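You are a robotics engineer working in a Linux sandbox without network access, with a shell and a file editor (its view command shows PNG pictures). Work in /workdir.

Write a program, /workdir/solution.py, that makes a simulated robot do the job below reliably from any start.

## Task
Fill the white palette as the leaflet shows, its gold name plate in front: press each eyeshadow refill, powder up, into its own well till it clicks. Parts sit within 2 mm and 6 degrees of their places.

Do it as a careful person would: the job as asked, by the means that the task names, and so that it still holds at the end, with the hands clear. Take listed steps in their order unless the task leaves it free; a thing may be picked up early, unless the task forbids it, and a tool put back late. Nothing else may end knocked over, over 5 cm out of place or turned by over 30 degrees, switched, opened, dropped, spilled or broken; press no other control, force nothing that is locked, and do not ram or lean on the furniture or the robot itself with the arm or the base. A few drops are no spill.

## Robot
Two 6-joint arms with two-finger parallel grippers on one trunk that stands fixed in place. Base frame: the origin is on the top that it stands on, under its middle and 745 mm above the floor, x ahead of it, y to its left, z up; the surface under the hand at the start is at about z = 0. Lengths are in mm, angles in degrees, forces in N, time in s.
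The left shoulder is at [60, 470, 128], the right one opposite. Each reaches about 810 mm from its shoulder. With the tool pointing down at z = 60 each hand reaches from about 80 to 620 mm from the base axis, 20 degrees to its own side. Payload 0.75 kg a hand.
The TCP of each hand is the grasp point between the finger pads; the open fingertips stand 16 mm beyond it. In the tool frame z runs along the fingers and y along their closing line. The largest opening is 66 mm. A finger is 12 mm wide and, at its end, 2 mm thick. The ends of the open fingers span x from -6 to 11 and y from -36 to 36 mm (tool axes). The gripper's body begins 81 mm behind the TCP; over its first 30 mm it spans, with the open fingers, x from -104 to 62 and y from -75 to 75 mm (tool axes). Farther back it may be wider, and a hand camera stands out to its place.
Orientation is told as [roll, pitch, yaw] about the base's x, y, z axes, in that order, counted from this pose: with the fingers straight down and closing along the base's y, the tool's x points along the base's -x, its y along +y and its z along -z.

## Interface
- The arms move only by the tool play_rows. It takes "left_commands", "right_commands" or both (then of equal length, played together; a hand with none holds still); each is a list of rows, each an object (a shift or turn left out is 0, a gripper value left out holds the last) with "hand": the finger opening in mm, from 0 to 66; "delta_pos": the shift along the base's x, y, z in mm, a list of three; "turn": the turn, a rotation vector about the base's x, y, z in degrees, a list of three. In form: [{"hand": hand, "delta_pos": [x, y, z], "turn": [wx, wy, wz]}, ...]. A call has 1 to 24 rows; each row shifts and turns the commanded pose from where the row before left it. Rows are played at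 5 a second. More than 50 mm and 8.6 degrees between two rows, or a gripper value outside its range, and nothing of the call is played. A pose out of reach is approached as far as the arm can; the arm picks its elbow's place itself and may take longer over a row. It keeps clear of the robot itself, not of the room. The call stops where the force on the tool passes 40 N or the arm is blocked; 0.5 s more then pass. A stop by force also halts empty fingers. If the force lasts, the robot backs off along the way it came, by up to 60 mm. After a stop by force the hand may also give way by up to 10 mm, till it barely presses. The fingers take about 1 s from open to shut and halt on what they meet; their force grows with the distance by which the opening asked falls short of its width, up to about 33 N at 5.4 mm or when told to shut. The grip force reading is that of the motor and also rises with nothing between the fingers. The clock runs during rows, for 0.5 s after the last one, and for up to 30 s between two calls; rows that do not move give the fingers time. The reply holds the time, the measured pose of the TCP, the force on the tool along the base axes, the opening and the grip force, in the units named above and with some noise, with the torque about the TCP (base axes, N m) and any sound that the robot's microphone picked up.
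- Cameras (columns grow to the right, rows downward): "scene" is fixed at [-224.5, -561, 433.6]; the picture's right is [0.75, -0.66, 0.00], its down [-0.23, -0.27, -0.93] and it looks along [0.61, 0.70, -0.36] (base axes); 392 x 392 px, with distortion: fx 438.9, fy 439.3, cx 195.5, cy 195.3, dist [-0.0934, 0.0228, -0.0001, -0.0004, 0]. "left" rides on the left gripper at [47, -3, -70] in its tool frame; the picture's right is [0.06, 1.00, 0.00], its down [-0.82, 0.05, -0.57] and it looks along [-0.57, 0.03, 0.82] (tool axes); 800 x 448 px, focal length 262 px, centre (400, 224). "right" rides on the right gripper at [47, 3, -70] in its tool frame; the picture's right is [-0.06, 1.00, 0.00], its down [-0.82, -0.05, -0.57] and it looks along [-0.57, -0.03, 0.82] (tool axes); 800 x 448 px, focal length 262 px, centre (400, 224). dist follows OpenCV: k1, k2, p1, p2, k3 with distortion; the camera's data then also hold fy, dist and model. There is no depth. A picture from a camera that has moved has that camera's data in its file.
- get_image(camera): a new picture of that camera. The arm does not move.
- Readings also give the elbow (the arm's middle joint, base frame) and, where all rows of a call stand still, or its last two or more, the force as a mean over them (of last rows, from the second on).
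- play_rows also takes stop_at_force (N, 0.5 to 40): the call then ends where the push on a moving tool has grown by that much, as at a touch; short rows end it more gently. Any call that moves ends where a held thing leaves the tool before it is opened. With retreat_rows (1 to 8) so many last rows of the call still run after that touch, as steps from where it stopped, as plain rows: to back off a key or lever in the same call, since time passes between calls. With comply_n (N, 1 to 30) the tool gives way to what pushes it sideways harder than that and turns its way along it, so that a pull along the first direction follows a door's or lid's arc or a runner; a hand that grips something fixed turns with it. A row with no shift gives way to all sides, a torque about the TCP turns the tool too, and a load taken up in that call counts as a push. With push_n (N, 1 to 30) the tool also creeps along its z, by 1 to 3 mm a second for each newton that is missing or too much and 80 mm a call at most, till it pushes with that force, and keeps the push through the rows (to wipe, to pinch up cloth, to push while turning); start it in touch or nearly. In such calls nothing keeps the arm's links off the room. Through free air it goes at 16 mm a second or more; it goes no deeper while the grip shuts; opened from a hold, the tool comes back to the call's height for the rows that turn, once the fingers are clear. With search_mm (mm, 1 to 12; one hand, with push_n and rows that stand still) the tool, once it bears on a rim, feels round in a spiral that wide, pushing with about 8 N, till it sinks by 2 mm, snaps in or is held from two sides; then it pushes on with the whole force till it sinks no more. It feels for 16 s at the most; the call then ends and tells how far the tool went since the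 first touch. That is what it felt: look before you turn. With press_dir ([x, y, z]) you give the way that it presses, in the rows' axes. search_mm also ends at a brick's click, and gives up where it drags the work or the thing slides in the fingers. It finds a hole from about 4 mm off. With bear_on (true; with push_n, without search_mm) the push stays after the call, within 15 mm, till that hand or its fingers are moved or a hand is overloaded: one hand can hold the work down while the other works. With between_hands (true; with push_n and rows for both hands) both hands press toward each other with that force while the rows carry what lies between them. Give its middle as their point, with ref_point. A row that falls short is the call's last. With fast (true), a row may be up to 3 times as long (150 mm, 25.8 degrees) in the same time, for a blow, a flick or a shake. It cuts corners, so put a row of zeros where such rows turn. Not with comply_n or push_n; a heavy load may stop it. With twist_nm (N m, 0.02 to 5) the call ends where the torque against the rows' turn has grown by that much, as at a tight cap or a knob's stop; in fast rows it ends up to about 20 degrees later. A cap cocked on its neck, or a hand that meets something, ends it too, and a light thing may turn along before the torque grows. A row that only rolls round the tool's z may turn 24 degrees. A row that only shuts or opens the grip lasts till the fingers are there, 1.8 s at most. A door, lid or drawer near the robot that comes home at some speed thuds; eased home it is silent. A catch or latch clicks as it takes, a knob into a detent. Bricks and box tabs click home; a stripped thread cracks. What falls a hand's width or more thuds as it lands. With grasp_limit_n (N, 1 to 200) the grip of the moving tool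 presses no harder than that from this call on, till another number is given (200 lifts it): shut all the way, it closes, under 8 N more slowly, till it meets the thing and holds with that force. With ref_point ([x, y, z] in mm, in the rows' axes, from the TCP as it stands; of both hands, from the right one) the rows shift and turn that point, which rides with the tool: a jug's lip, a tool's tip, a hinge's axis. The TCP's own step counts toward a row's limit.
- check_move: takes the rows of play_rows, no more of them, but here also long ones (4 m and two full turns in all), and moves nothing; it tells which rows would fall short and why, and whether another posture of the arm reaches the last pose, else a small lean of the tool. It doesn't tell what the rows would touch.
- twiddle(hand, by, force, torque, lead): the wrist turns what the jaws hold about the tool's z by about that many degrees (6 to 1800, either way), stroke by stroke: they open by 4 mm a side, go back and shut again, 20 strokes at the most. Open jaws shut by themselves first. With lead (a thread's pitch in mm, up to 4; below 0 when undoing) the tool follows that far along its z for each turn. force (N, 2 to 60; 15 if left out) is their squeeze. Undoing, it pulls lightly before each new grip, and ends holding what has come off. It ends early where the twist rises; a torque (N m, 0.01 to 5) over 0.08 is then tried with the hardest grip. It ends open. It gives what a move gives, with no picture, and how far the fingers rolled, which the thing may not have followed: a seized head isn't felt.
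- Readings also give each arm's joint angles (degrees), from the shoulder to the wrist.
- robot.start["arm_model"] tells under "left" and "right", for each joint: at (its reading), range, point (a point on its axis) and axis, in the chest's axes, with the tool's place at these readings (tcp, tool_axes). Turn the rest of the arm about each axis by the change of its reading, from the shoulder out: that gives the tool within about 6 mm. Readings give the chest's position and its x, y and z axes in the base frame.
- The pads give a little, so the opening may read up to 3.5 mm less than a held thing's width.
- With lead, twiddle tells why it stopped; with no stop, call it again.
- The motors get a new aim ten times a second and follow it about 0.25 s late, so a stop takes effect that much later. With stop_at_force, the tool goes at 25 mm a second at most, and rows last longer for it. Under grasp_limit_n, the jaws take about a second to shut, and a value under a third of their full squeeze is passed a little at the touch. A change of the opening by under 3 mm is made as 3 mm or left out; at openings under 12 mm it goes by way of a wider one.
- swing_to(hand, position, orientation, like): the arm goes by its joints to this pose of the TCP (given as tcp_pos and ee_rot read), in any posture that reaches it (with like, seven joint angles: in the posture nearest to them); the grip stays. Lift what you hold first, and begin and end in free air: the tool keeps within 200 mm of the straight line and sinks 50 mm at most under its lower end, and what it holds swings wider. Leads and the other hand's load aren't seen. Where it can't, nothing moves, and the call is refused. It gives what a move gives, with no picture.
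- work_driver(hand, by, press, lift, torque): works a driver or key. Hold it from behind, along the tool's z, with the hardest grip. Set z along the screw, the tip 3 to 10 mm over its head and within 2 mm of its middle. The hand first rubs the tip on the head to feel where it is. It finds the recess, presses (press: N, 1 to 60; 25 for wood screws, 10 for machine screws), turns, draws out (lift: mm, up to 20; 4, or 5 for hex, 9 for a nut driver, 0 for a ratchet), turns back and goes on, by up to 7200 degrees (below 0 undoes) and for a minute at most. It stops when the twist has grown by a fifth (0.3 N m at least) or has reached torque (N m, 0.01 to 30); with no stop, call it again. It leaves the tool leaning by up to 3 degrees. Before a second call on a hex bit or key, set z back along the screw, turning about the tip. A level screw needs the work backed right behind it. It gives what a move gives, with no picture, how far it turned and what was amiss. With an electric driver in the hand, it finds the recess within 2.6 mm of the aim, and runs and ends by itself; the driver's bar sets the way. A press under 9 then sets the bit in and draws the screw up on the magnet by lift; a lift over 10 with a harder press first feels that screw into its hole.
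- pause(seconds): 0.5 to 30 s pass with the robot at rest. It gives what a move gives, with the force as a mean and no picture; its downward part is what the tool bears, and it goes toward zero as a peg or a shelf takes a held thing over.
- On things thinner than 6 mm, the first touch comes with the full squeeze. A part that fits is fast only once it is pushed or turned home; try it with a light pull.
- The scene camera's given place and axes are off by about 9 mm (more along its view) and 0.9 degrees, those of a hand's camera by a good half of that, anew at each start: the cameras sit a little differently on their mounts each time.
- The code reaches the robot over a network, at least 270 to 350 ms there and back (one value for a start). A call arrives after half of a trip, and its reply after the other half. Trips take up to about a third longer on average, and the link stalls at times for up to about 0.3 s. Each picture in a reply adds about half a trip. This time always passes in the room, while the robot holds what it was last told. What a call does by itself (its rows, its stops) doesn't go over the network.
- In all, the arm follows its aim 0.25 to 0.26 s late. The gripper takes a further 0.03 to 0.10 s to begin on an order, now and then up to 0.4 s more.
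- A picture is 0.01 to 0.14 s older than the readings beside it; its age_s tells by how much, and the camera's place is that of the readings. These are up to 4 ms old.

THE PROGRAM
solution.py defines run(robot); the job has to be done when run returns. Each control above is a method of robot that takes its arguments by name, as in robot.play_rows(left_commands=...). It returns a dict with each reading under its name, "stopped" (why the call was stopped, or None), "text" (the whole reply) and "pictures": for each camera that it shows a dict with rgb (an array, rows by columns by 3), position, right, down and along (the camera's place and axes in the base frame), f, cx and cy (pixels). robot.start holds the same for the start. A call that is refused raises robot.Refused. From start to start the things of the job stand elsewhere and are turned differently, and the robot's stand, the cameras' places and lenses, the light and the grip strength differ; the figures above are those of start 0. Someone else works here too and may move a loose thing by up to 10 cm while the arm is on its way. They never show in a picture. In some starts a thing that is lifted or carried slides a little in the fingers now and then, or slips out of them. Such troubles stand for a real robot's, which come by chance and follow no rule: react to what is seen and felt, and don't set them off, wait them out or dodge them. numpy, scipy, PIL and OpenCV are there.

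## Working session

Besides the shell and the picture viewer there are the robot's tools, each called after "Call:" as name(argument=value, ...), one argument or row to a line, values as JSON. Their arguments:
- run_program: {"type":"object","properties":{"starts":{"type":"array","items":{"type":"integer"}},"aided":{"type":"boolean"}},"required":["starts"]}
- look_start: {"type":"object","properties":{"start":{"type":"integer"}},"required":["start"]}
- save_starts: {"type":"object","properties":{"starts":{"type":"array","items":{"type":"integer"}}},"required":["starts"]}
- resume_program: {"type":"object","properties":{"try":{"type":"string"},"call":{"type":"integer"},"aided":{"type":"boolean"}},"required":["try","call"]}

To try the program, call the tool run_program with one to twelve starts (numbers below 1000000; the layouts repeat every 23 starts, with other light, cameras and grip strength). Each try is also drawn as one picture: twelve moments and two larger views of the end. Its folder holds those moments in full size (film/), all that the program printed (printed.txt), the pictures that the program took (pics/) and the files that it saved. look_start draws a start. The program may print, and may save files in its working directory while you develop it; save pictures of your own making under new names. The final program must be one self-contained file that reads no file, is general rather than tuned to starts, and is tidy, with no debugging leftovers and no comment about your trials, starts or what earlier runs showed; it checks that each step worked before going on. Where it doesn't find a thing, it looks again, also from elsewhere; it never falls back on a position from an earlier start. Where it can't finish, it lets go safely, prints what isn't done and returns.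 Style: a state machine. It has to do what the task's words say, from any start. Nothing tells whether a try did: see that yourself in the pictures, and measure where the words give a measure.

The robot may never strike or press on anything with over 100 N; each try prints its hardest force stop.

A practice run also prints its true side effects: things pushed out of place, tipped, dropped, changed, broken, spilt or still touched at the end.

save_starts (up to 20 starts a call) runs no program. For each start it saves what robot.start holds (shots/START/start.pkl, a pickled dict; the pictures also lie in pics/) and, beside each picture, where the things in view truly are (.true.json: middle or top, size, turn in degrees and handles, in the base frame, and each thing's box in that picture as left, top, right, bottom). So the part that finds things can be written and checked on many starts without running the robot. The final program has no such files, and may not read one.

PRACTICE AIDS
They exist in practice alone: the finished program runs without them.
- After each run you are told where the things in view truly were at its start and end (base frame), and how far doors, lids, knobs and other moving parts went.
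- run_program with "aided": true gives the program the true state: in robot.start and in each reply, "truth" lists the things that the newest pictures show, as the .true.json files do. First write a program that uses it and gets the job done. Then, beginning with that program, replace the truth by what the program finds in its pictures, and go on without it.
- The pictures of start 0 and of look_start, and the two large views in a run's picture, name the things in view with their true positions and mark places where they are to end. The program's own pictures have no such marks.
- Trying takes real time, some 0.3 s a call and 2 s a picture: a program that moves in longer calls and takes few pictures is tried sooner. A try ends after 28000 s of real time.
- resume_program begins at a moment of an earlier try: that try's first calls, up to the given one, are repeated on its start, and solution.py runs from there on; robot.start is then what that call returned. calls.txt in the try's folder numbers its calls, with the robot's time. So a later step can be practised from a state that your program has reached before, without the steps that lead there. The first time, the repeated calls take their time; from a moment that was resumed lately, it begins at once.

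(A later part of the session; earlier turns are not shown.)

```bash
cd /workdir && ls -la . src dev runs | head -120 && cat src/a_base.py
```

```text
.:
total 56
drwxr-xr-x  8 agent agent  4096 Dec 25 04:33 .
drwxr-xr-x 22 root  root   4096 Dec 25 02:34 ..
drwxr-xr-x  2 agent agent  4096 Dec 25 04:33 dev
drwxr-xr-x  2 agent agent  4096 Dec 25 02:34 pics
drwxr-xr-x 31 agent agent  4096 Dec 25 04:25 runs
drwxr-xr-x 28 agent agent  4096 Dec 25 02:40 shots
-rw-r--r--  1 agent agent 24424 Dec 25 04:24 solution.py
drwxr-xr-x  2 agent agent  4096 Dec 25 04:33 src
drwxr-xr-x  3 agent agent  4096 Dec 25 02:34 start0

dev:
total 13624
drwxr-xr-x 2 agent agent    4096 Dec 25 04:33 .
drwxr-xr-x 8 agent agent    4096 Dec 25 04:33 ..
-rw-r--r-- 1 agent agent   26577 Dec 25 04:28 G.pkl
-rw-r--r-- 1 agent agent     664 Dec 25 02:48 an1.py
-rw-r--r-- 1 agent agent    1777 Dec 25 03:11 an10.py
-rw-r--r-- 1 agent agent    1397 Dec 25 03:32 an11.py
-rw-r--r-- 1 agent agent    1520 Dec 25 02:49 an2.py
-rw-r--r-- 1 agent agent    1237 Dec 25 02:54 an3.py
-rw-r--r-- 1 agent agent     500 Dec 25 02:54 an4.py
-rw-r--r-- 1 agent agent     374 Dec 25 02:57 an5.py
-rw-r--r-- 1 agent agent     589 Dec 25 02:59 an6.py
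-rw-r--r-- 1 agent agent    2965 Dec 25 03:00 an7.py
-rw-r--r-- 1 agent agent     988 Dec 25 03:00 an8.py
-rw-r--r-- 1 agent agent    1133 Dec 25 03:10 an9.py
-rw-r--r-- 1 agent agent    8403 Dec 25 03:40 arm.py
-rw-r--r-- 1 agent agent   17085 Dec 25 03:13 core.py
-rw-r--r-- 1 agent agent    2043 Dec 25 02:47 dims.py
-rw-r--r-- 1 agent agent    3229 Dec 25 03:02 exp1.py
-rw-r--r-- 1 agent agent    4393 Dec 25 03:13 exp2.py
-rw-r--r-- 1 agent agent     893 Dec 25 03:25 exp3.py
-rw-r--r-- 1 agent agent    4655 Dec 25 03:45 exp4.py
-rw-r--r-- 1 agent agent    6388 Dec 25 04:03 exp5.py
-rw-r--r-- 1 agent agent    5615 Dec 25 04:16 exp6.py
-rw-r--r-- 1 agent agent     594 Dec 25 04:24 exp7.py
-rw-r--r-- 1 agent agent    1357 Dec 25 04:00 exp_turn.py
-rw-r--r-- 1 agent agent    1748 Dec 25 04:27 find.py
-rw-r--r-- 1 agent agent    1259 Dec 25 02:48 kin.py
-rw-r--r-- 1 agent agent    4880 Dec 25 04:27 leaf.npy
-rw-r--r-- 1 agent agent    2530 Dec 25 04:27 leaflet.py
-rw-r--r-- 1 agent agent    1043 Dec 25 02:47 mont.py
-rw-r--r-- 1 agent agent     860 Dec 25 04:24 reach.py
-rw-r--r-- 1 agent agent    2751 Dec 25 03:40 refill.py
-rw-r--r-- 1 agent agent    3213 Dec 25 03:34 rf.py
-rw-r--r-- 1 agent agent 3789364 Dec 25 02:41 scenes0.png
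-rw-r--r-- 1 agent agent 3914185 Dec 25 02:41 scenes1.png
-rw-r--r-- 1 agent agent 3335430 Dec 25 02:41 scenes2.png
-rw-r--r-- 1 agent agent    1111 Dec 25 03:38 t1.py
-rw-r--r-- 1 agent agent    1101 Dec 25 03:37 t2.py
-rw-r--r-- 1 agent agent     136 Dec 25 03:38 t3.py
-rw-r--r-- 1 agent agent     848 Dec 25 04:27 t4.py
-rw-r--r-- 1 agent agent    2031 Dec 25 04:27 t5.py
-rw-r--r-- 1 agent agent    1733 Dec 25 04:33 t6.py
-rw-r--r-- 1 agent agent    4219 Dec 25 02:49 trk.py
-rw-r--r-- 1 agent agent     567 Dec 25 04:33 u2.py
-rw-r--r-- 1 agent agent     957 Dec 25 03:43 util.py
-rw-r--r-- 1 agent agent 2638469 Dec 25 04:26 v.png
-rw-r--r-- 1 agent agent   12677 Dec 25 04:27 vision.py

runs:
total 124
drwxr-xr-x 31 agent agent 4096 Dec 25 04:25 .
drwxr-xr-x  8 agent agent 4096 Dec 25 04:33 ..
drwxr-xr-x  3 agent agent 4096 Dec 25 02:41 003_start4
drwxr-xr-x  4 agent agent 4096 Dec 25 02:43 004_start0
drwxr-xr-x  4 agent agent 4096 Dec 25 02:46 005_start7
drwxr-xr-x  4 agent agent 4096 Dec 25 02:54 006_start7
drwxr-xr-x  4 agent agent 4096 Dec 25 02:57 007_start7
drwxr-xr-x  4 agent agent 4096 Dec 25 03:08 008_start8
drwxr-xr-x  4 agent agent 4096 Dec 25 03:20 009_start16
drwxr-xr-x  4 agent agent 4096 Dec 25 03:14 009_start2
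drwxr-xr-x  4 agent agent 4096 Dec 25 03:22 010_start16
drwxr-xr-x  4 agent agent 4096 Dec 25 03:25 011_start16
drwxr-xr-x  4 agent agent 4096 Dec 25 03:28 012_start8
drwxr-xr-x  4 agent agent 4096 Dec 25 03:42 013_start16
drwxr-xr-x  4 agent agent 4096 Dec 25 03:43 013_start2
drwxr-xr-x  4 agent agent 4096 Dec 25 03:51 014_start13
drwxr-xr-x  4 agent agent 4096 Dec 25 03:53 014_start16
drwxr-xr-x  4 agent agent 4096 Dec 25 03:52 014_start2
drwxr-xr-x  4 agent agent 4096 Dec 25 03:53 014_start3
drwxr-xr-x  3 agent agent 4096 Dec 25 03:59 015_start10
drwxr-xr-x  4 agent agent 4096 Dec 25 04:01 016_start10
drwxr-xr-x  4 agent agent 4096 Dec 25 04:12 017_start16
drwxr-xr-x  4 agent agent 4096 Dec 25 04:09 017_start2
drwxr-xr-x  4 agent agent 4096 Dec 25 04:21 018_start16
drwxr-xr-x  4 agent agent 4096 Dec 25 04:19 018_start2
drwxr-xr-x  4 agent agent 4096 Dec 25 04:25 019_start27
drwxr-xr-x  4 agent agent 4096 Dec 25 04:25 019_start35
drwxr-xr-x  4 agent agent 4096 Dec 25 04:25 019_start44
drwxr-xr-x  4 agent agent 4096 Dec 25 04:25 019_start56
drwxr-xr-x  4 agent agent 4096 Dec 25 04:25 019_start64
drwxr-xr-x  4 agent agent 4096 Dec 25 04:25 019_start74

src:
total 36
drwxr-xr-x 2 agent agent  4096 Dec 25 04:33 .
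drwxr-xr-x 8 agent agent  4096 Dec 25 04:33 ..
-rw-r--r-- 1 agent agent 10149 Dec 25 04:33 a_base.py
-rw-r--r-- 1 agent agent 14129 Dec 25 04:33 b_see.py
"""Fills the palette with the eyeshadow refills as its leaflet shows.

Lengths are in mm, angles in degrees, poses are 4 x 4 matrices. A refill's pose is that of the
middle of its powder; the palette's is that of the middle of its top, with y away from the name plate.
"""
import itertools
from collections import Counter
from dataclasses import dataclass

import cv2
import numpy as np
from numpy.linalg import inv, norm
from scipy.ndimage import gaussian_filter1d, maximum_filter
from scipy.optimize import linear_sum_assignment
from scipy.spatial.transform import Rotation

BOARD_TOP = 9.0
PALETTE_TOP = 25.0
PALETTE_HALF = np.array([75.0, 83.0])
WELL_HALF = 15.4
WELLS = [np.array([x, y, 0.0]) for y in (54, 8, -38) for x in (46, 0, -46)]  # in the order of the leaflet's steps
REFILL_HEIGHT = 13.0
STANDS_OUT = 6.0  # a seated refill above the palette
POWDER_HALF = 13.27
TIP = np.array([3.2, 0.0, 16.0])  # between the fingertips, in the tool frame
DOWN = np.diag([-1.0, 1.0, -1.0])  # the tool's axes at zero roll, pitch and yaw
SIDES = np.array([[1.0, 0, 0], [0, 1, 0], [-1, 0, 0], [0, -1, 0]])
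CORNERS = SIDES + np.roll(SIDES, 1, 0)


# ---------------------------------------------------------------- geometry

def pose(R=np.eye(3), t=(0, 0, 0)):
    T = np.eye(4)
    T[:3, :3], T[:3, 3] = R, t
    return T


def turn(vector):
    return Rotation.from_rotvec(vector, degrees=True).as_matrix()


def turn_of(R):
    return Rotation.from_matrix(R).as_rotvec(degrees=True)


def yawed(angle):
    return turn([0, 0, angle])


def yaw_of(T):
    return np.degrees(np.arctan2(T[1, 0], T[0, 0]))


def tilt_of(T):
    return np.degrees(np.arccos(min(1.0, T[2, 2])))


def wrap(angle, period=360.0):
    return (angle + period / 2) % period - period / 2


def apply(T, points):
    return np.asarray(points, float) @ T[:3, :3].T + T[:3, 3]


def unit(v):
    return v / np.maximum(norm(v, axis=-1, keepdims=True), 1e-9)


def raised(T, height):
    return pose(t=[0, 0, height]) @ T


def difference(goal, T):
    """The shift and the turn that take T to goal."""
    return np.r_[goal[:3, 3] - T[:3, 3], turn_of(goal[:3, :3] @ T[:3, :3].T)]


def grid(*spans):
    return np.stack(np.meshgrid(*spans, indexing='ij'), -1).astype(float)


def gap(T, half, points):
    """How far the points lie outside a rectangle at T, seen from above; below 0 inside it."""
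    beyond = abs(apply(inv(T), points)[..., :2]) - half
    return norm(np.maximum(beyond, 0), axis=-1) + np.minimum(beyond.max(-1), 0)


def squared_up(T, yaw):
    """The pose of a square thing, counted from the side that comes nearest to that yaw."""
    return T @ pose(yawed(90 * np.round((yaw - yaw_of(T)) / 90)))


# ---------------------------------------------------------------- pictures and edges

def sample(image, uv):
    flat = np.asarray(uv, np.float32).reshape(-1, 2)
    padded = np.concatenate([flat, np.zeros((512 - len(flat) % 512, 2), np.float32)]).reshape(-1, 512, 2)
    out = cv2.remap(image, padded, None, cv2.INTER_LINEAR, borderMode=cv2.BORDER_REPLICATE)
    return out.reshape(-1, *image.shape[2:])[:len(flat)].reshape(*uv.shape[:-1], *image.shape[2:])


def blur(image, sigma):
    return cv2.GaussianBlur(image, (0, 0), sigma)


def grow(mask, by):
    return cv2.dilate(mask, np.ones((2 * by + 1, 2 * by + 1), np.uint8))


class View:
    """A hand camera's picture. cam is the camera's pose; hidden marks what the fingers cover."""

    def __init__(self, picture):
        self.image = np.asarray(picture['rgb'], np.float32)
        self.soft = np.sqrt(self.image + 4)
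        self.f = picture['f']
        self.centre = np.array([picture['cx'], picture['cy']]) - 0.5
        self.size = np.array(self.image.shape[1::-1])
        axes = np.array([picture['right'], picture['down'], picture['along']]).T
        self.read = pose(Rotation.from_matrix(axes).as_matrix(), picture['position'])
        self.cam = self.read
        self.hidden = np.zeros(self.image.shape[:2], np.uint8)

    def pixel(self, Q):
        return Q[..., :2] / np.maximum(Q[..., 2:], 1.0) * self.f + self.centre

    def project(self, T, points):
        """Where the points of a thing at T (camera frame) show."""
        return self.pixel(apply(T, points))

    def shows(self, uv, hidden):
        return ((uv > 4) & (uv < self.size - 5)).all(-1) & (sample(hidden, uv) == 0)

    def cover(self, mask, T, points):
        if apply(T, points)[:, 2].min() > 1:
            cv2.fillConvexPoly(mask, cv2.convexHull(self.project(T, points).round().astype(np.int32)), 1)

    def hide_fingers(self, tool, opening):
        outline = np.array([[-2, 0, 16], [8.3, 0, 16], [8.3, 2, 16], [-2, 2, 16], [-12, 0, -40],
                            [-12, 34, -40], [22, 26, -22], [22, 0, -22], [22, 34, -45]]) + [0, opening / 2, 0]
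        for side in (-1, 1):
            self.cover(self.hidden, tool, outline * [1, side, 1])

    def hide_refill(self, mask, T, height=REFILL_HEIGHT):
        self.cover(mask, T, grid((-15, 15), (-15, 15), (0, -height)).reshape(-1, 3))

    def from_above(self, image, z, step):
        """The image laid on the level plane at z: its points, its values and where it is seen."""
        points = grid(np.arange(120, 500, step), np.arange(-560, 560, step), [z])[:, :, 0]
        Q = apply(inv(self.cam), points)
        uv = self.pixel(Q)
        return points, sample(image, uv), self.shows(uv, grow(self.hidden, 3)) & (Q[..., 2] > 20)


class Edges:
    """Points on a model's edges, each with the edge's direction and the way out of its face."""

    def __init__(self, points=(), along=(), out=()):
        self.points, self.along, self.out = (np.array(a, float).reshape(-1, 3) for a in (points, along, out))

    def __len__(self):
        return len(self.points)

    def __getitem__(self, k):
        return Edges(self.points[k], self.along[k], self.out[k])

    def __add__(self, other):
        return Edges(np.r_[self.points, other.points], np.r_[self.along, other.along], np.r_[self.out, other.out])

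    def frame(self, view, T):
        """Each point's pixel, with the edge's tangent and outward normal in the picture."""
        uv = view.project(T, self.points)
        t = unit(view.project(T, self.points + 0.1 * self.along) - uv)
        n = np.c_[t[:, 1], -t[:, 0]]
        return uv, t, n * np.sign(np.sum(n * (view.project(T, self.points + 0.1 * self.out) - uv), 1))[:, None]


def line(a, b, out, step):
    a, b = np.array(a, float), np.array(b, float)
    count = int(norm(b - a) / step) + 1
    return Edges(np.linspace(a, b, count), [unit(b - a)] * count, [out] * count)


def rectangle(centre, half, step, trim, sign=1):
    edges, half = Edges(), np.r_[half, 0]
    for d, e in zip(SIDES, np.roll(SIDES, -1, 0)):
        middle, span = centre + d * half, e * (half - trim)
        edges += line(middle - span, middle + span, sign * d, step)
    return edges


def find_edges(view, image, edges, T, reach, least, first=False):
    """Seeks each edge along its normal: a fall in a grey image, any change in a colour image.

    Takes the strongest one nearby or, with first, the innermost clear one. Returns pixels, normals and success.
    """
    uv, t, n = edges.frame(view, T)
    s = np.arange(-reach - 3, reach + 3.01, 0.5)
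    across = uv[:, None] + n[:, None] * s[:, None]
    profile = np.mean([sample(image, across + t[:, None] * k) for k in range(-2, 3)], 0)
    slope = 2 * gaussian_filter1d(profile, 1.4, axis=1, order=1)
    slope = norm(slope, axis=2) if slope.ndim == 3 else -slope
    peaks = slope * ((slope >= np.roll(slope, 1, 1)) & (slope > np.roll(slope, -1, 1)) & (slope > least) & (abs(s) <= reach))
    if first:
        k = (peaks > 0.4 * peaks.max(1, keepdims=True)).argmax(1)
    else:
        k = (peaks * np.exp(-0.5 * (s / reach) ** 2)).argmax(1)
    a, b, c = (slope[np.arange(len(k)), k + d] for d in (-1, 0, 1))
    offset = s[k] + np.clip(0.25 * (a - c) / np.minimum(a - 2 * b + c, -1e-9), -0.5, 0.5)
    return uv + n * offset[:, None], n, peaks.max(1) > 0


def fit_pose(view, T, points, seen, normals, scale, prior, slack):
    """Robust least squares for a thing's pose in the camera; slack is how far it may lie from prior."""
    hold = 0.25 / np.r_[slack[:3], np.radians(slack[3:])] ** 2
    for _ in range(5):
        Q = apply(T, points)
        miss = np.sum((view.pixel(Q) - seen) * normals, 1)
        d = (np.c_[normals, -np.sum(normals * Q[:, :2], 1) / Q[:, 2]] * view.f / Q[:, 2:]) @ T[:3, :3]
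        J = np.c_[d, np.cross(points, d)]
        weight = 1 / (1 + (miss / scale) ** 2) ** 2
        off = inv(prior) @ T
        pull = hold * np.r_[off[:3, 3], np.radians(turn_of(off[:3, :3]))]
        step = -np.linalg.solve(J.T @ (J * weight[:, None]) + np.diag(hold), J.T @ (weight * miss) + pull)
        T = T @ pose(turn(np.degrees(step[3:])), step[:3])
    return T, abs(np.sum((view.project(T, points) - seen) * normals, 1))


# ---------------------------------------------------------------- finding the fingers

def find_fingers(view, nominal, opening):
    """The tool's pose in its camera, from the outline of the open fingertips, and the share of it that fits."""
    edges = Edges()
    for s in (-1, 1):
        y = s * opening / 2
        edges += line([0.3, y, 16], [6.2, y, 16], [0, s, 0], 0.8)
        edges += line([-1.88, y, 14.5], [-4.0, y, 2], [0, s, 0], 1.1)
        edges += line([8.6, y + s * 1.8, 14.5], [10.9, y + s * 1.8, 8], [-1, 0, 0], 0.8)
    image = view.image.max(2)
    smooth = np.minimum(blur(image, 1.5), np.median(image[:image.shape[0] // 2]))
    shifts = grid(*[np.arange(-25, 25.1, 1.25)] * 3).reshape(-1, 3)
    n = edges[::2].frame(view, nominal)[2]
    uv = view.project(nominal, edges[::2].points + shifts[:, None])
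    score = (sample(smooth, uv - 2.5 * n) + sample(smooth, uv - 7 * n) - 2 * sample(smooth, uv + 2.5 * n)).mean(1)
    T = nominal @ pose(t=shifts[score.argmax()])
    for reach in (4, 3, 2):
        seen, n, ok = find_edges(view, image, edges, T, reach, 1.5)
        T, miss = fit_pose(view, T, edges.points[ok], seen[ok], n[ok], 0.8, nominal, [20, 20, 20, 0.5, 0.1, 0.5])
    return T, np.sum(miss < 0.8) / len(edges)
```

```bash
cd /workdir && cat src/b_see.py
```

```text
# ---------------------------------------------------------------- colours and the leaflet

PLATE = grid(np.arange(-50, 51, 5), (-73, -66), [0]).reshape(-1, 3)


def shade(colour, ground):
    """A colour against the neutral ground beside it: two hues and, counting less, the brightness."""
    r, g, b = np.moveaxis(np.log((colour + 8) / (ground + 8)), -1, 0)
    return np.stack([r - g, 0.7 * (g - b), 0.17 * (r + g + b)], -1)


def unlikeness(seen, wanted):
    """Under 1 where two shades may be the same powder."""
    play = 0.11 + 0.15 * norm(wanted[..., :2], axis=-1)
    return np.hypot(norm((seen - wanted)[..., :2], axis=-1) / play, (seen - wanted)[..., 2] / 0.25)


def is_gold(tint):
    return tint[1] > 0.2 and 0 < tint[0] < tint[1]


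def printed_squares(view):
    """The middles of the small, solid patches that are darker than what is around them."""
    dark = blur(view.image.min(2), 0.6)
    ink = dark < 0.7 * cv2.morphologyEx(dark, cv2.MORPH_CLOSE, np.ones((31, 31), np.uint8))
    ink = cv2.morphologyEx(ink.astype(np.uint8), cv2.MORPH_OPEN, np.ones((5, 5), np.uint8))
    _, _, stats, middles = cv2.connectedComponentsWithStats(ink, connectivity=4)
    width, height, area = stats[:, 2:].T
    return middles[(area > 50) & (area < 1000) & (area > 0.45 * np.maximum(width, height) ** 2)]


def read_leaflet(view):
    """The shade for each well, from the leaflet's picture of the full palette, or None."""
    wells = np.array(WELLS)[:, :2]
    patch = grid(*[np.arange(-6, 7, 3)] * 2).reshape(-1, 2)
    between = grid((-23, 23), (31, -15)).reshape(-1, 1, 2) + patch / 3
    squares = printed_squares(view)
    best, clearest = None, 0.15
    for middle in squares:
        for x, y in itertools.permutations(sorted(squares - middle, key=norm)[1:7], 2):
            if x[1] * y[0] - x[0] * y[1] < 0.8 * norm(x) * norm(y) or not 0.6 < norm(x) / norm(y) < 1.7:
                continue
            misses = norm((middle + (wells - wells[4]) / 46 @ [x, y])[:, None] - squares, axis=2)
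            hit = misses.min(1) < 0.25 * norm(x)
            H = cv2.findHomography(wells[hit], squares[misses.argmin(1)[hit]])[0] if hit.sum() >= 7 else None
            if H is None:
                continue
            uv = [cv2.perspectiveTransform(points, H) for points in (wells[:, None] + patch, between, PLATE[None, :, :2])]
            if not all(view.shows(points, view.hidden).all() for points in uv):
                continue
            colours, paper, plate = (np.median(sample(view.image, points), 1) for points in uv)
            shades = shade(colours, paper.mean(0))
            apart = np.sort(norm(shades[:, None] - shades, axis=2), 1)[:, 1].min()
            if is_gold(shade(plate[0], paper.mean(0))) and apart > clearest:
                best, clearest = shades, apart
    return best


# ---------------------------------------------------------------- finding the palette

def palette_edges(filled):
    """The edges of the white top: its outline, the name plate and the empty wells."""
    edges = rectangle(np.zeros(3), PALETTE_HALF, 4, 12) + rectangle(np.array([0, -69.5, 0.1]), (60, 7.5), 3, 2, -1)
    for k, well in enumerate(WELLS):
        if k not in filled:
            edges += rectangle(well, (WELL_HALF, WELL_HALF), 2.5, 2.5, -1)
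    return edges


def fit_palette(view, T, filled, reaches, slack):
    """Refines the palette's pose in the camera. Returns it, how many edge points fit and how many are in view."""
    edges, image, prior = palette_edges(filled), view.image.min(2), T
    powders = sum((rectangle(WELLS[k] + [0, 0, STANDS_OUT], (POWDER_HALF,) * 2, 5, 3) for k in filled), Edges())
    points = np.vstack([edges.points, powders.points])
    for reach in reaches:
        hidden = view.hidden.copy()
        for k in filled:
            view.hide_refill(hidden, T @ pose(t=WELLS[k] + [0, 0, STANDS_OUT + 1]), STANDS_OUT + 1)
        found = [find_edges(view, image, edges, T, reach, 1.5)]
        if filled:
            found.append(find_edges(view, view.soft, powders, T, reach, 0.12, first=True))
        seen, n, ok = (np.concatenate(a) for a in zip(*found))
        visible = np.r_[view.shows(view.project(T, edges.points), grow(hidden, 4)),
                        view.shows(view.project(T, powders.points), grow(view.hidden, 4))] & (apply(T, points)[:, 2] > 20)
        ok &= visible
        T, miss = fit_pose(view, T, points[ok], seen[ok], n[ok], max(0.7, reach / 2.5), prior, slack)
    return T, int(np.sum(miss < 0.8)), int(visible.sum())


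def palette_guesses(view, filled, near=None, step=2.0):
    """The likeliest poses of the palette, near a given one or anywhere, by its edges in the view from above."""
    points, flat, seen = view.from_above(np.log(view.image.min(2) + 20), PALETTE_TOP, step)
    slope = np.dstack(np.gradient(blur(flat, 1.0)))
    slope = blur(slope * seen[..., None] / (norm(slope, axis=2, keepdims=True) + 0.04), 1.0)
    edges = palette_edges(filled) + rectangle(np.zeros(3), PALETTE_HALF, 4, 12)
    half = int(115 / step)
    slope = cv2.copyMakeBorder(slope, half, half, half, half, cv2.BORDER_CONSTANT)
    allowed = True if near is None else norm(points - near[:3, 3], axis=2) < 25
    found = []
    for yaw in np.arange(0, 360, 6) if near is None else yaw_of(near) + np.arange(-9, 10, 3):
        R = yawed(yaw)
        template = np.zeros((2 * half + 1, 2 * half + 1, 2), np.float32)
        cells = ((edges.points @ R.T)[:, :2] / step).round().astype(int) + half
        np.add.at(template, tuple(cells.T), -(edges.out @ R.T)[:, :2])
        score = cv2.matchTemplate(slope, template, cv2.TM_CCORR) * allowed
        found.append((score.max(), pose(R, points[np.unravel_index(score.argmax(), score.shape)])))
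    scores = np.array([score for score, _ in found])
    best = np.flatnonzero(scores == maximum_filter(scores, 7, mode='wrap'))
    return [found[k][1] for k in sorted(best, key=lambda k: -scores[k])[:6]]


def shows_plate(view, T):
    """Whether the name plate is in view, and gold, where a palette at T has it."""
    plate, white = (view.project(T, PLATE * [1, y, 1] + [0, shift, 0]) for y, shift in ((1, 0), (0, -58)))
    seen = view.shows(plate, view.hidden)
    return seen.sum() >= 10 and is_gold(shade(*(np.median(sample(view.image, uv[seen]), 0) for uv in (plate, white))))


def find_palette(view, filled, guess=None):
    """The palette's pose in the camera, or None. Seeks it at the guess (base frame), near it, then everywhere."""
    def fits(guesses, reaches, slack):
        found = [fit_palette(view, inv(view.cam) @ G, filled, reaches, slack) for G in guesses]
        return sorted(found, key=lambda fit: fit[2] - 2 * fit[1])

    wide = (8, 6, 4, 3, 2, 2), [30, 30, 20, 5, 5, 10]
    if guess is not None:
        T, good, visible = fits([guess], (10, 7, 5, 3, 2), [10, 10, 3, 1, 1, 5])[0]
        if good < 0.85 * visible:
            again = fits(palette_guesses(view, filled, guess), *wide)[0]
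            T, good, visible = max((T, good, visible), again, key=lambda fit: 2 * fit[1] - fit[2])
        if good >= 70 and good >= 0.75 * visible:
            return T
    for T, good, visible in fits(palette_guesses(view, filled), *wide):
        if good >= 90 and good >= 0.72 * visible and tilt_of(view.cam @ T) < 12 and shows_plate(view, T):
            return T
    return None


# ---------------------------------------------------------------- finding the refills

FLAT = [5, 5, 1, 0.2, 0.2, 5]  # the slack of a fit where the refill lies flat
ANYHOW = [5, 5, 3, 4, 4, 5]


def refill_edges(T):
    """The powder's outline, and the body's outline as the camera sees it from where it is."""
    eye, body = inv(T)[:3, 3], Edges()
    for d, e in zip(SIDES, np.roll(SIDES, -1, 0)):
        if eye @ d > 24:
            foot = 14.75 * d - [0, 0, 12.5]
            body += line(foot - 12.5 * e, foot + 12.5 * e, d, 1.2)
        if (eye @ d > 15) != (eye @ e > 15):
            corner = 14.8 * (d + e)
            body += line(corner - [0, 0, 3.5], corner - [0, 0, 11.5], e if eye @ d > 15 else d, 1.0)
    return rectangle(np.zeros(3), (POWDER_HALF, POWDER_HALF), 1.2, 1.5), body


def search_refill(view, guesses, radius):
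    """Of the guesses (camera frame), each slid about in its own plane, the one where a plain square shows best."""
    scale = view.f / guesses[0][2, 3]
    gx, gy = (cv2.Sobel(blur(view.soft, 0.8), -1, *d) / 8 for d in ((1, 0), (0, 1)))
    tensor = blur(np.dstack([(gx * gx).sum(2), (gx * gy).sum(2), (gy * gy).sum(2)]), max(0.6, 0.4 * scale))
    span = np.arange(-radius, radius + 0.1, 0.75)
    shifts = grid(span, span, [0]).reshape(-1, 3)
    rim = rectangle(np.zeros(3), (13.7, 13.7), 4, 2)
    inner = rim.points * (1 - max(2.0, 3.5 / scale) / 13.7)
    found = []
    for T in guesses:
        n = rim.frame(view, T)[2]
        across = np.c_[n[:, 0] ** 2, 2 * n[:, 0] * n[:, 1], n[:, 1] ** 2]
        edge, plain = (abs((sample(tensor, view.project(T, P + shifts[:, None])) * across).sum(2)) ** 0.25
                       for P in (rim.points, inner))
        sides = (edge - plain).reshape(len(shifts), 4, -1).mean(2)
        score = sides.mean(1) + sides.min(1)
        found.append((score.max(), T @ pose(t=shifts[score.argmax()])))
    return max(found, key=lambda f: f[0])


def fit_refill(view, T, slack, whole):
    """Refines a refill's pose in the camera, by its powder or its whole outline. Returns it and the share that fits."""
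    prior = T
    for reach in np.maximum(2, np.round(np.array([3, 2.5, 2, 1.6]) * view.f / T[2, 3]) / 2):
        powder, body = refill_edges(T)
        parts = [(powder, True)] + [(body, False)] * (whole and len(body) > 0)
        points = np.vstack([edges.points for edges, _ in parts])
        found = [find_edges(view, view.soft, edges, T, reach, 0.12, first) for edges, first in parts]
        seen, n, ok = (np.concatenate(a) for a in zip(*found))
        ok &= view.shows(seen, view.hidden)
        T, miss = fit_pose(view, T, points[ok], seen[ok], n[ok], max(0.8, reach / 2.5), prior, slack)
    good = np.zeros(len(points))
    good[ok] = miss < max(1.0, 0.5 * view.f / T[2, 3])
    return T, good[:len(powder)].mean()


def measure_refill(view, guesses, radius, slack, whole=True):
    """The pose of the refill near the guesses (all in the base frame), and how clearly it shows."""
    score, T = search_refill(view, [inv(view.cam) @ G for G in guesses], radius)
    T, share = fit_refill(view, T, slack, whole)
    return view.cam @ T, score * share


def turned_a_little(T):
    return [T @ pose(yawed(angle)) for angle in (0, -3, 3, -7, 7)]


def powder_colours(view, T):
    return sample(view.image, view.project(inv(view.cam) @ T, grid(*[np.arange(-10, 11, 4)] * 2, [0]).reshape(-1, 3)))


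@dataclass
class Sighting:
    """A refill as it was seen. flat tells that it lies flat on the board."""
    pose: np.ndarray
    shade: np.ndarray
    clearness: float
    flat: bool


class Overview:
    """A picture laid on the plane of the refills' powder, in which they stand out from the board by their shade."""
    CLEAR = 0.22

    def __init__(self, view, palette):
        self.view, self.palette = view, palette
        self.points, self.flat, self.seen = view.from_above(view.image, BOARD_TOP + REFILL_HEIGHT, 2.0)
        self.seen &= norm(self.points - view.cam[:3, 3], axis=2) < 420
        self.bare = self.seen & (gap(palette, PALETTE_HALF, self.points) > 8)

    def ground(self, point):
        """The board's colour around the point."""
        near = np.argsort(norm(self.points[self.bare] - point, axis=1))[:2500]
        return np.median(self.flat[self.bare][near], 0)

    def patches(self):
        """The middles of the patches that are as large as a refill and tinted or black."""
        if self.bare.sum() < 500:
            return []
        shades = shade(blur(self.flat, 1.0), self.ground(self.points[self.seen].mean(0)))
        standing_out = np.maximum(norm(shades[..., :2], axis=2), -0.3 * shades[..., 2]) * self.seen
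        standing_out = blur(cv2.erode(standing_out, np.ones((9, 9), np.uint8)), 1.5)
        peaks = (standing_out == maximum_filter(standing_out, 15)) & (standing_out > 0.07)
        return self.points[peaks][np.argsort(-standing_out[peaks])[:14]]

    def sighting(self, point, heights, tilts):
        """The refill that the camera sees toward the point, with its powder at one of the heights, or None."""
        eye = self.view.cam[:3, 3]
        places = [eye + (point - eye) * (eye[2] - z) / (eye[2] - point[2]) for z in heights]
        guesses = [pose(yawed(yaw) @ turn(tilt), place) for place in places for tilt in tilts for yaw in range(0, 90, 10)]
        flat = len(guesses) == 9
        T, clearness = measure_refill(self.view, guesses, 9, FLAT if flat else ANYHOW, whole=flat)
        shades = shade(powder_colours(self.view, T), self.ground(point))
        tint = np.median(shades, 0)
        even = np.percentile(norm(shades - tint, axis=1), 90) < 0.1 + 0.1 * norm(tint)
        in_view = self.view.shows(self.view.project(inv(self.view.cam) @ T, 15 * CORNERS), self.view.hidden).all()
        if clearness > self.CLEAR and even and in_view and (norm(tint[:2]) > 0.09 or tint[2] < -0.3):
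            return Sighting(T, tint, clearness, flat)
        return None

    def on_board(self):
        """The refills that lie flat on the board."""
        found = [self.sighting(point, [BOARD_TOP + REFILL_HEIGHT], [np.zeros(3)])
                 for point in self.patches() if gap(self.palette, PALETTE_HALF, point) > 5]
        return [s for s in found if s and gap(self.palette, PALETTE_HALF, apply(s.pose, 13 * CORNERS)).min() > 0]

    def astray(self, wanted):
        """The refills of that shade that lie in a well, on the palette or against something."""
        tilts = [np.zeros(3), *(15 * SIDES), *(32 * SIDES)]
        places = [(point, pose(t=point)) for point in self.patches()]
        found = [self.sighting(point, (26, 32, 38), tilts) for point, T in places
                 if unlikeness(shade(np.median(powder_colours(self.view, T), 0), self.ground(point)), wanted) < 1.3]
        return [s for s in found if s]
```

```bash
cd /workdir && cat dev/arm.py && cat dev/exp6.py && cat dev/exp_turn.py
```

```text
# ---------------------------------------------------------------- the arms

class Trouble(Exception):
    """A step did not go as it should."""


class Kinematics:
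    JOINTS = [0, 1, 3, 4, 5, 6]  # the third of the seven readings is fixed

    def __init__(self, start, side):
        model = {key: np.array(value) for key, value in start['arm_model'][side].items()}
        chest = pose(np.array(start['chest axes']).T, start['chest position'])
        self.at = model['at'][self.JOINTS]
        self.limits = model['range'][self.JOINTS]
        self.points = apply(chest, model['point'][self.JOINTS])
        self.axes = unit(model['axis'][self.JOINTS]) @ chest[:3, :3].T
        self.tool = chest @ pose(Rotation.from_matrix(model['tool_axes'].T).as_matrix(), model['tcp'])

    def forward(self, q):
        """The tool's pose and its Jacobian."""
        T, axes, points = np.eye(4), [], []
        for axis, point, R in zip(self.axes, self.points, turn(self.axes * (q - self.at)[:, None])):
            axes.append(T[:3, :3] @ axis)
            points.append(apply(T, point))
            T = T @ pose(R, point - R @ point)
        T = T @ self.tool
        return T, np.vstack([np.radians(np.cross(axes, T[:3, 3] - points)).T, np.transpose(axes)])

    def inverse(self, goal, q):
        """The joint angles near q that reach the goal, or None."""
        q = np.array(q, float)
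        for _ in range(25):
            T, J = self.forward(q)
            error = difference(goal, T)
            if abs(error).max() < 2e-3:
                return q
            step = np.linalg.solve(J.T @ J + 1e-4 * np.eye(6), J.T @ error)
            q += step * min(1, 20 / abs(step).max())
        return None


class Arm:
    """One arm with its camera. Poses in and out are true ones: the readings as corrected by what the camera saw.

    Friction lets each joint trail its aim by up to BAND, so every move aims that far beyond its goal.
    """
    BAND = np.array([0.17, 1.4, 0.32, 0.22, 0.3, 0.25])

    def __init__(self, robot, side):
        self.robot, self.side = robot, side
        self.sign = 1 if side == 'left' else -1
        self.model = Kinematics(robot.start, side)
        self.twist, self.shift = np.eye(3), np.zeros(3)
        self.heard = ''
        self.take(robot.start)
        self.aim = self.q
        self.nominal = inv(View(robot.start['pictures'][side]).read) @ self.read
        self.tool = self.nominal

    def take(self, reply):
        read = {key[len(self.side) + 1:]: value for key, value in reply.items() if key.startswith(self.side)}
        self.read = pose(Rotation.from_euler('xyz', read['ee_rot'], degrees=True).as_matrix() @ DOWN, read['tcp_pos'])
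        angles = np.array(read['joint angles'])[Kinematics.JOINTS]
        self.q = self.model.inverse(self.read, angles)
        if self.q is None:
            self.q = angles
        self.opening = read['opening']
        self.force = np.array(read['wrist_force'])
        self.listen(reply)

    def listen(self, reply):
        self.heard += ''.join(text for text in reply.get('text', '').splitlines() if text.startswith('heard'))

    def corrected(self, read):
        return pose(self.twist @ read[:3, :3], read[:3, 3] + self.shift)

    def as_read(self, T):
        return pose(self.twist.T @ T[:3, :3], T[:3, 3] - self.shift)

    @property
    def now(self):
        return self.corrected(self.read)

    def look(self):
        reply = self.robot.get_image(camera=self.side)
        self.listen(reply)
        view = View(reply['pictures'][self.side])
        view.hide_fingers(self.tool, self.opening)
        return self.place(view)

    def place(self, view):
        view.hand = self.corrected(view.read @ self.nominal)
        view.cam = view.hand @ inv(self.tool)
        return view

    def level(self, view, palette):
        """Corrects tilt and height by the palette (camera frame), which lies flat. Returns its pose."""
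        self.twist = turn(np.degrees(np.cross((view.cam @ palette)[:3, 2], [0, 0, 1]))) @ self.twist
        self.shift[2] += PALETTE_TOP - (self.place(view).cam @ palette)[2, 3]
        return self.place(view).cam @ palette

    def solve(self, goal, q):
        """The joint angles for a pose that is well within reach, or None."""
        q = self.model.inverse(self.as_read(goal), q)
        if q is None or q[2] < 16 or (q < self.model.limits[:, 0] + 3).any() or (q > self.model.limits[:, 1] - 3).any():
            return None
        return q

    def play(self, aims, way, opening=None, wait=0, free=True, **options):
        """Plays one row for each aim. After a free move, where the joints came to rest tells what they aim at."""
        poses = [self.model.forward(aim)[0] for aim in (self.aim, *aims)]
        steps = [difference(b, a) for a, b in zip(poses, poses[1:])]
        rows = [{'delta_pos': step[:3].tolist(), 'turn': step[3:].tolist()} for step in steps] + [{}] * wait
        if opening is not None:
            rows[0] = {**rows[0], 'hand': float(opening)}
        before = self.q
        reply = self.robot.play_rows(**{self.side + '_commands': rows}, **options)
        self.take(reply)
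        self.aim = aims[-1] if len(aims) else self.aim
        if 'now the measured one' in reply['text']:
            self.aim = self.q
        elif free:
            slid = (self.q - before) * way > 0.15
            self.aim = np.where(slid, self.q + way * self.BAND, np.clip(self.aim, self.q - self.BAND, self.q + self.BAND))
        self.stopped = reply['stopped']
        if self.stopped:
            raise Trouble(f'the {self.side} arm {self.stopped}')

    def path(self, goals, step):
        """The joint angles along straight lines through the goals."""
        T, path = self.now, [self.q]
        for goal in goals:
            d = difference(goal, T)
            count = int(np.ceil(max(norm(d[:3]) / step, norm(d[3:]) / min(6, step / 2), 1e-6)))
            for part in np.arange(1, count + 1) / count:
                q = self.solve(pose(turn(d[3:] * part) @ T[:3, :3], T[:3, 3] + d[:3] * part), path[-1])
                if q is None:
                    raise Trouble(f'the {self.side} arm cannot reach {goal[:3, 3].round()}')
                path.append(q)
            T = goal

    def move(self, *goals, step=22.0, opening=None, down=False):
        """Moves through the goals. With down, the hand is meant to bear on something and the shoulder keeps leaning."""
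        path = self.path(goals, step)
        ways = np.clip(np.diff(path, axis=0) / 0.15, -1, 1)
        if down:
            ways[:, 1] = 1
        aims = np.r_[path[:1] + ways[:1] * self.BAND, path[1:] + ways * self.BAND]
        for k in range(0, len(aims), 24):
            self.play(aims[k:k + 24], ways[min(k + 22, len(ways) - 1)], opening, free=not down)

    def trim(self, goal):
        """A small correction with as few joints as will do, and never the shoulder, which sticks the most."""
        weights = np.array([1, 1, 0.7, 0.5, 0.5, 1])
        error = difference(self.as_read(goal), self.read) * weights
        J = self.model.forward(self.q)[1] * weights[:, None]
        price = np.array([0.1, 0, 0.15, 0.07, 0.07, 0.04])
        steps = []
        for use in itertools.product((0, 1), (0,), (0, 1), (0, 1), (0, 1), (0, 1)):
            steps.append(np.linalg.lstsq(J * use, error, rcond=1e-6)[0] * use)
        step = min(steps, key=lambda s: np.sum((J @ s - error) ** 2) + price @ (s != 0))
        self.play([self.q + step + np.sign(step) * self.BAND], np.sign(step))

    def settle(self, goal, across, height, yaw, tries=8):
        """Corrects until the tool is that near to the goal. Returns whether it got there."""
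        for k in range(tries + 1):
            error = abs(difference(goal, self.now))
            if norm(error[:2]) < across and error[2] < height and error[5] < yaw:
                return True
            if k < tries and error[:3].max() > 4:
                self.move(goal, step=4)
            elif k < tries:
                self.trim(goal)
        return False

    def grip(self, opening):
        self.play([], np.zeros(6), opening, wait=3, free=False)


def hand_at(point, yaw, lean=0.0):
    """The tool's pose with its fingertips at the point, leaning toward its camera's side."""
    R = yawed(yaw) @ turn([0, -lean, 0]) @ DOWN
    return pose(R, np.asarray(point, float) - R @ TIP)

import pickle
np.set_printoptions(precision=2,suppress=True,linewidth=200)
TRUTH={}
class Spy:
    def __init__(s,r): s.r=r; s.start=r.start; s.Refused=r.Refused
    def __getattr__(s,n):
        def f(**k):
            rep=getattr(s.r,n)(**k)
            if 'hear' in rep['text']: print('      ',n,[l for l in rep['text'].splitlines() if 'hear' in l])
            if n=='get_image': TRUTH.update({t['name'].split()[0]:t for t in rep['truth']})
            return rep
        return f
def run(robot):
    views=[]
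    try: job(Spy(robot),views)
    finally: pickle.dump(views,open('log.pkl','wb'))
def job(robot,views):
    s=robot.start; tr={t['name'].split()[0]:t for t in s['truth']}; TRUTH.update(tr)
    y0=tr['grey']['centre'][1]
    side,other,sg=('right','left',-1) if y0<=10 else ('left','right',1)
    L=Arm(robot,other); A=Arm(robot,side)
    L.move(hand_at([280,-sg*350,200],0))
    A.tool,qual=find_fingers(View(s['pictures'][side]),A.nominal,66); print(side,'fingers',qual)
    TP=pose(yawed(tr['white']['yaw']),[*tr['white']['centre'][:2],25]); filled=[]
    def see(tag,P=None,held=None):
        v=A.look()
        if P is not None:
            keep=v.hidden.copy()
            if held is not None: v.hide_refill(v.hidden,A.tool@held)
            T,good,vis=fit_palette(v,inv(v.cam)@P,filled,(20,12,8,5,3,2),[10,10,2,1,1,5]) if tag!='survey' else (find_palette(v,filled,P),100,100)
            if good<0.7*vis:
                t=TRUTH['white']; T,good,vis=fit_palette(v,inv(v.cam)@pose(yawed(t['yaw']),[*t['centre'][:2],25]),filled,(20,12,8,5,3,2),[10,10,2,1,1,5]); print('refit')
            v.hidden=keep
            if good<0.6*vis: print('PALETTE LOST',good,vis)
            else: P=A.level(v,T)
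            print('  ',tag,'pal',P[:3,3],round(yaw_of(P),2),turn_of(A.twist),A.shift[2].round(2),good,vis)
        views.append((tag,v.image.astype(np.uint8),v.read,v.cam,A.tool,A.opening,dict(TRUTH),P,held,list(filled)))
        return v,P
    A.move(hand_at([TP[0,3]-60,y0+sg*60,130],0)); v,P=see('survey',TP)
    A.shift[:2]+=TP[:2,3]-P[:2,3]; P=TP
    plan={'right':(('gold',0),('purple',3),('brown',6),('cream',1)),'left':(('pink',2),('teal',5),('black',8),('red',1),('orange',4))}[side]
    TILT=9
    for i,(name,k) in enumerate(plan):
        print('=====',name)
        lean=(0,12,0,12,12)[i]
        for att in range(3):
            t=TRUTH[name]; c=np.array(t['centre'],float); c[2]=22
            nat=-sg*35
            hy=nat+wrap(t['yaw']-nat,90)
            A.move(raised(A.now,30),hand_at(c+[0,0,70],hy,lean),opening=44)
            R=pose(yawed(hy),c)
            def loc(tag,R,radius):
                v,_=see(tag+' '+name)
                sc,T=search_refill(v,[inv(v.cam)@R@pose(yawed(a)) for a in (-6,-3,0,3,6)],radius); T,q=fit_refill(v,T,[5,5,.3,.2,.2,5]); R=v.cam@T
                return v,R
            A.move(hand_at(c+[0,0,25],yaw_of(R),lean)); v,R=loc('hover',R,14)
            if norm(TRUTH[name]['centre'][:2]-c[:2])>4: print('MOVED'); continue
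            G=hand_at(R[:3,3]-[0,0,5],yaw_of(R),lean)
            A.move(raised(G,12),step=6)
            A.move(G,step=5); A.settle(G,1.5,1.2,1.5)
            A.grip(0)
            if A.opening>25: break
            print('MISSED'); see('missed')
        v,R=loc('grip',R,5); held=inv(A.now)@R; print('   held',held[:3,3],turn_of(held[:3,:3]@DOWN),A.opening)
        hy=-sg*90 if i%2 or k in(1,4) else 0
        def well(): return pose(yawed(hy+wrap(yaw_of(P)-hy,90)),apply(P,WELLS[k]))
        sx,sy=np.sign((inv(well())[:3,:3]@(well()[:3,3]-[60,sg*470,25]))[:2])
        corner=np.array([15*sx,15*sy,-13.]); point=apply(held,corner)
        def goal(off,depth,tilt=TILT):
            Rr=turn([-sy*tilt,sx*tilt,0]); at=np.array([sx*(15.4-off),sy*(15.4-off),-depth])
            return well()@pose(Rr,at-Rr@corner)@inv(held)
        def rd(tag):
            X=inv(well())@A.now@held; c=apply(X,corner); side_z=min(apply(X,corner*[-1,1,1])[2],apply(X,corner*[1,-1,1])[2])
            r=np.array([15.4-c[0]*sx,15.4-c[1]*sy,c[2],side_z])
            print('   %-8s'%tag,r,'rot',turn_of(X[:3,:3]),A.force); return r
        A.move(raised(A.now,40),goal(15,-40)); v,P=see('over',P,held)
        for att in range(3):
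            A.move(goal(13,-25),goal(9,-13),step=5); v,P=see('near',P,held); rd('near')
            A.move(goal(4.5,1.0),goal(-1,3.2),goal(-2.5,7.5),step=2.5); rd('swoop')
            v,P=see('swoop',P,held); r=rd('seen')
            if r[3]<-0.9: break
            print('   RETRY'); A.move(raised(A.now,30),step=8)
        if i%2:
            G=goal(-0.3,5,1); d=difference(G,A.now); n=6
            lever=A.now[:3,:3]@point
            rep=robot.play_rows(**{side+'_commands':[{'turn':(d[3:]/n).tolist()}]*n},push_n=2,ref_point=lever.tolist()); A.take(rep); A.aim=A.q
            rd('level'); print('      ',rep['stopped'])
        A.grip(38)
        A.move(raised(A.now,22),step=8); filled.append(k)
        W=well(); A.move(hand_at(W[:3,3]+[0,0,22],yaw_of(W),lean/2),opening=25)
        v,P=see('after '+name,P); t=TRUTH[name]; print('   DROP',t['foot_top_z'],t['tilt'],TRUTH['white']['centre'])
        if t['tilt']>17 or t['foot_top_z'][0]>22: continue
        W=well(); A.move(hand_at(W[:3,3]+[0,0,11],yaw_of(W),lean/2),step=4)
        G=hand_at(W[:3,3]+[0,0,-3],yaw_of(W),lean/2); A.move(G,step=2.5,down=True); print('   press',apply(inv(W)@A.now,TIP),A.force)
        A.move(raised(A.now,30),step=8)
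        v,P=see('pressed '+name,P); t=TRUTH[name]; print('   RESULT',t['foot_top_z'],t['tilt'],TRUTH['white']['centre'],TRUTH['white']['yaw'])
    A.move(raised(A.now,40),hand_at([260,sg*200,150],0))

np.set_printoptions(precision=2,suppress=True,linewidth=200)
def run(robot):
    s=robot.start; tr={t['name'].split()[0]:t for t in s['truth']}
    R=Arm(robot,'right'); A=Arm(robot,'left')
    R.move(hand_at([260,-350,200],0))
    A.tool,qual=find_fingers(View(s['pictures']['left']),A.nominal,66)
    TP=pose(yawed(tr['white']['yaw']),[*tr['white']['centre'][:2],25])
    A.move(hand_at([TP[0,3]-60,TP[1,3],130],0))
    v=A.look(); P=A.level(v,find_palette(v,(),TP)); print(P[:3,3],yaw_of(P))
    wall=[0,-15,0]
    yaw=wrap(yaw_of(P),180)-0
    print('yaw',yaw)
    yaw=yaw if yaw>0 else yaw+180
    A.move(hand_at(apply(P,wall)+[0,0,30],yaw),opening=32)
    v=A.look(); P=A.level(v,find_palette(v,(),P)); print(P[:3,3],yaw_of(P))
    yaw=yaw+wrap(yaw_of(P)-yaw,180)
    G=hand_at(apply(P,wall)+[0,0,-5],yaw)
    A.move(raised(G,12),G,step=5); print(A.settle(G,1.5,1,1))
    A.grip(0); print(A.opening,A.force)
    held=inv(A.now)@P
    total=wrap(-90-yaw_of(P))
    goals=[raised(pose(yawed(total*f)@P[:3,:3],P[:3,3]),8)@inv(held) for f in np.linspace(0,1,7)]
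    A.move(*goals,step=10); print(A.opening,A.force)
    A.move(raised(goals[-1],-8),step=3)
    A.grip(32); A.move(raised(A.now,60)); 
    v=A.look(); P=A.level(v,find_palette(v,(),None)); print(P[:3,3],yaw_of(P))
    r=robot.play_rows(left_commands=[{}]); print(r.keys()); print(r['text'])
```

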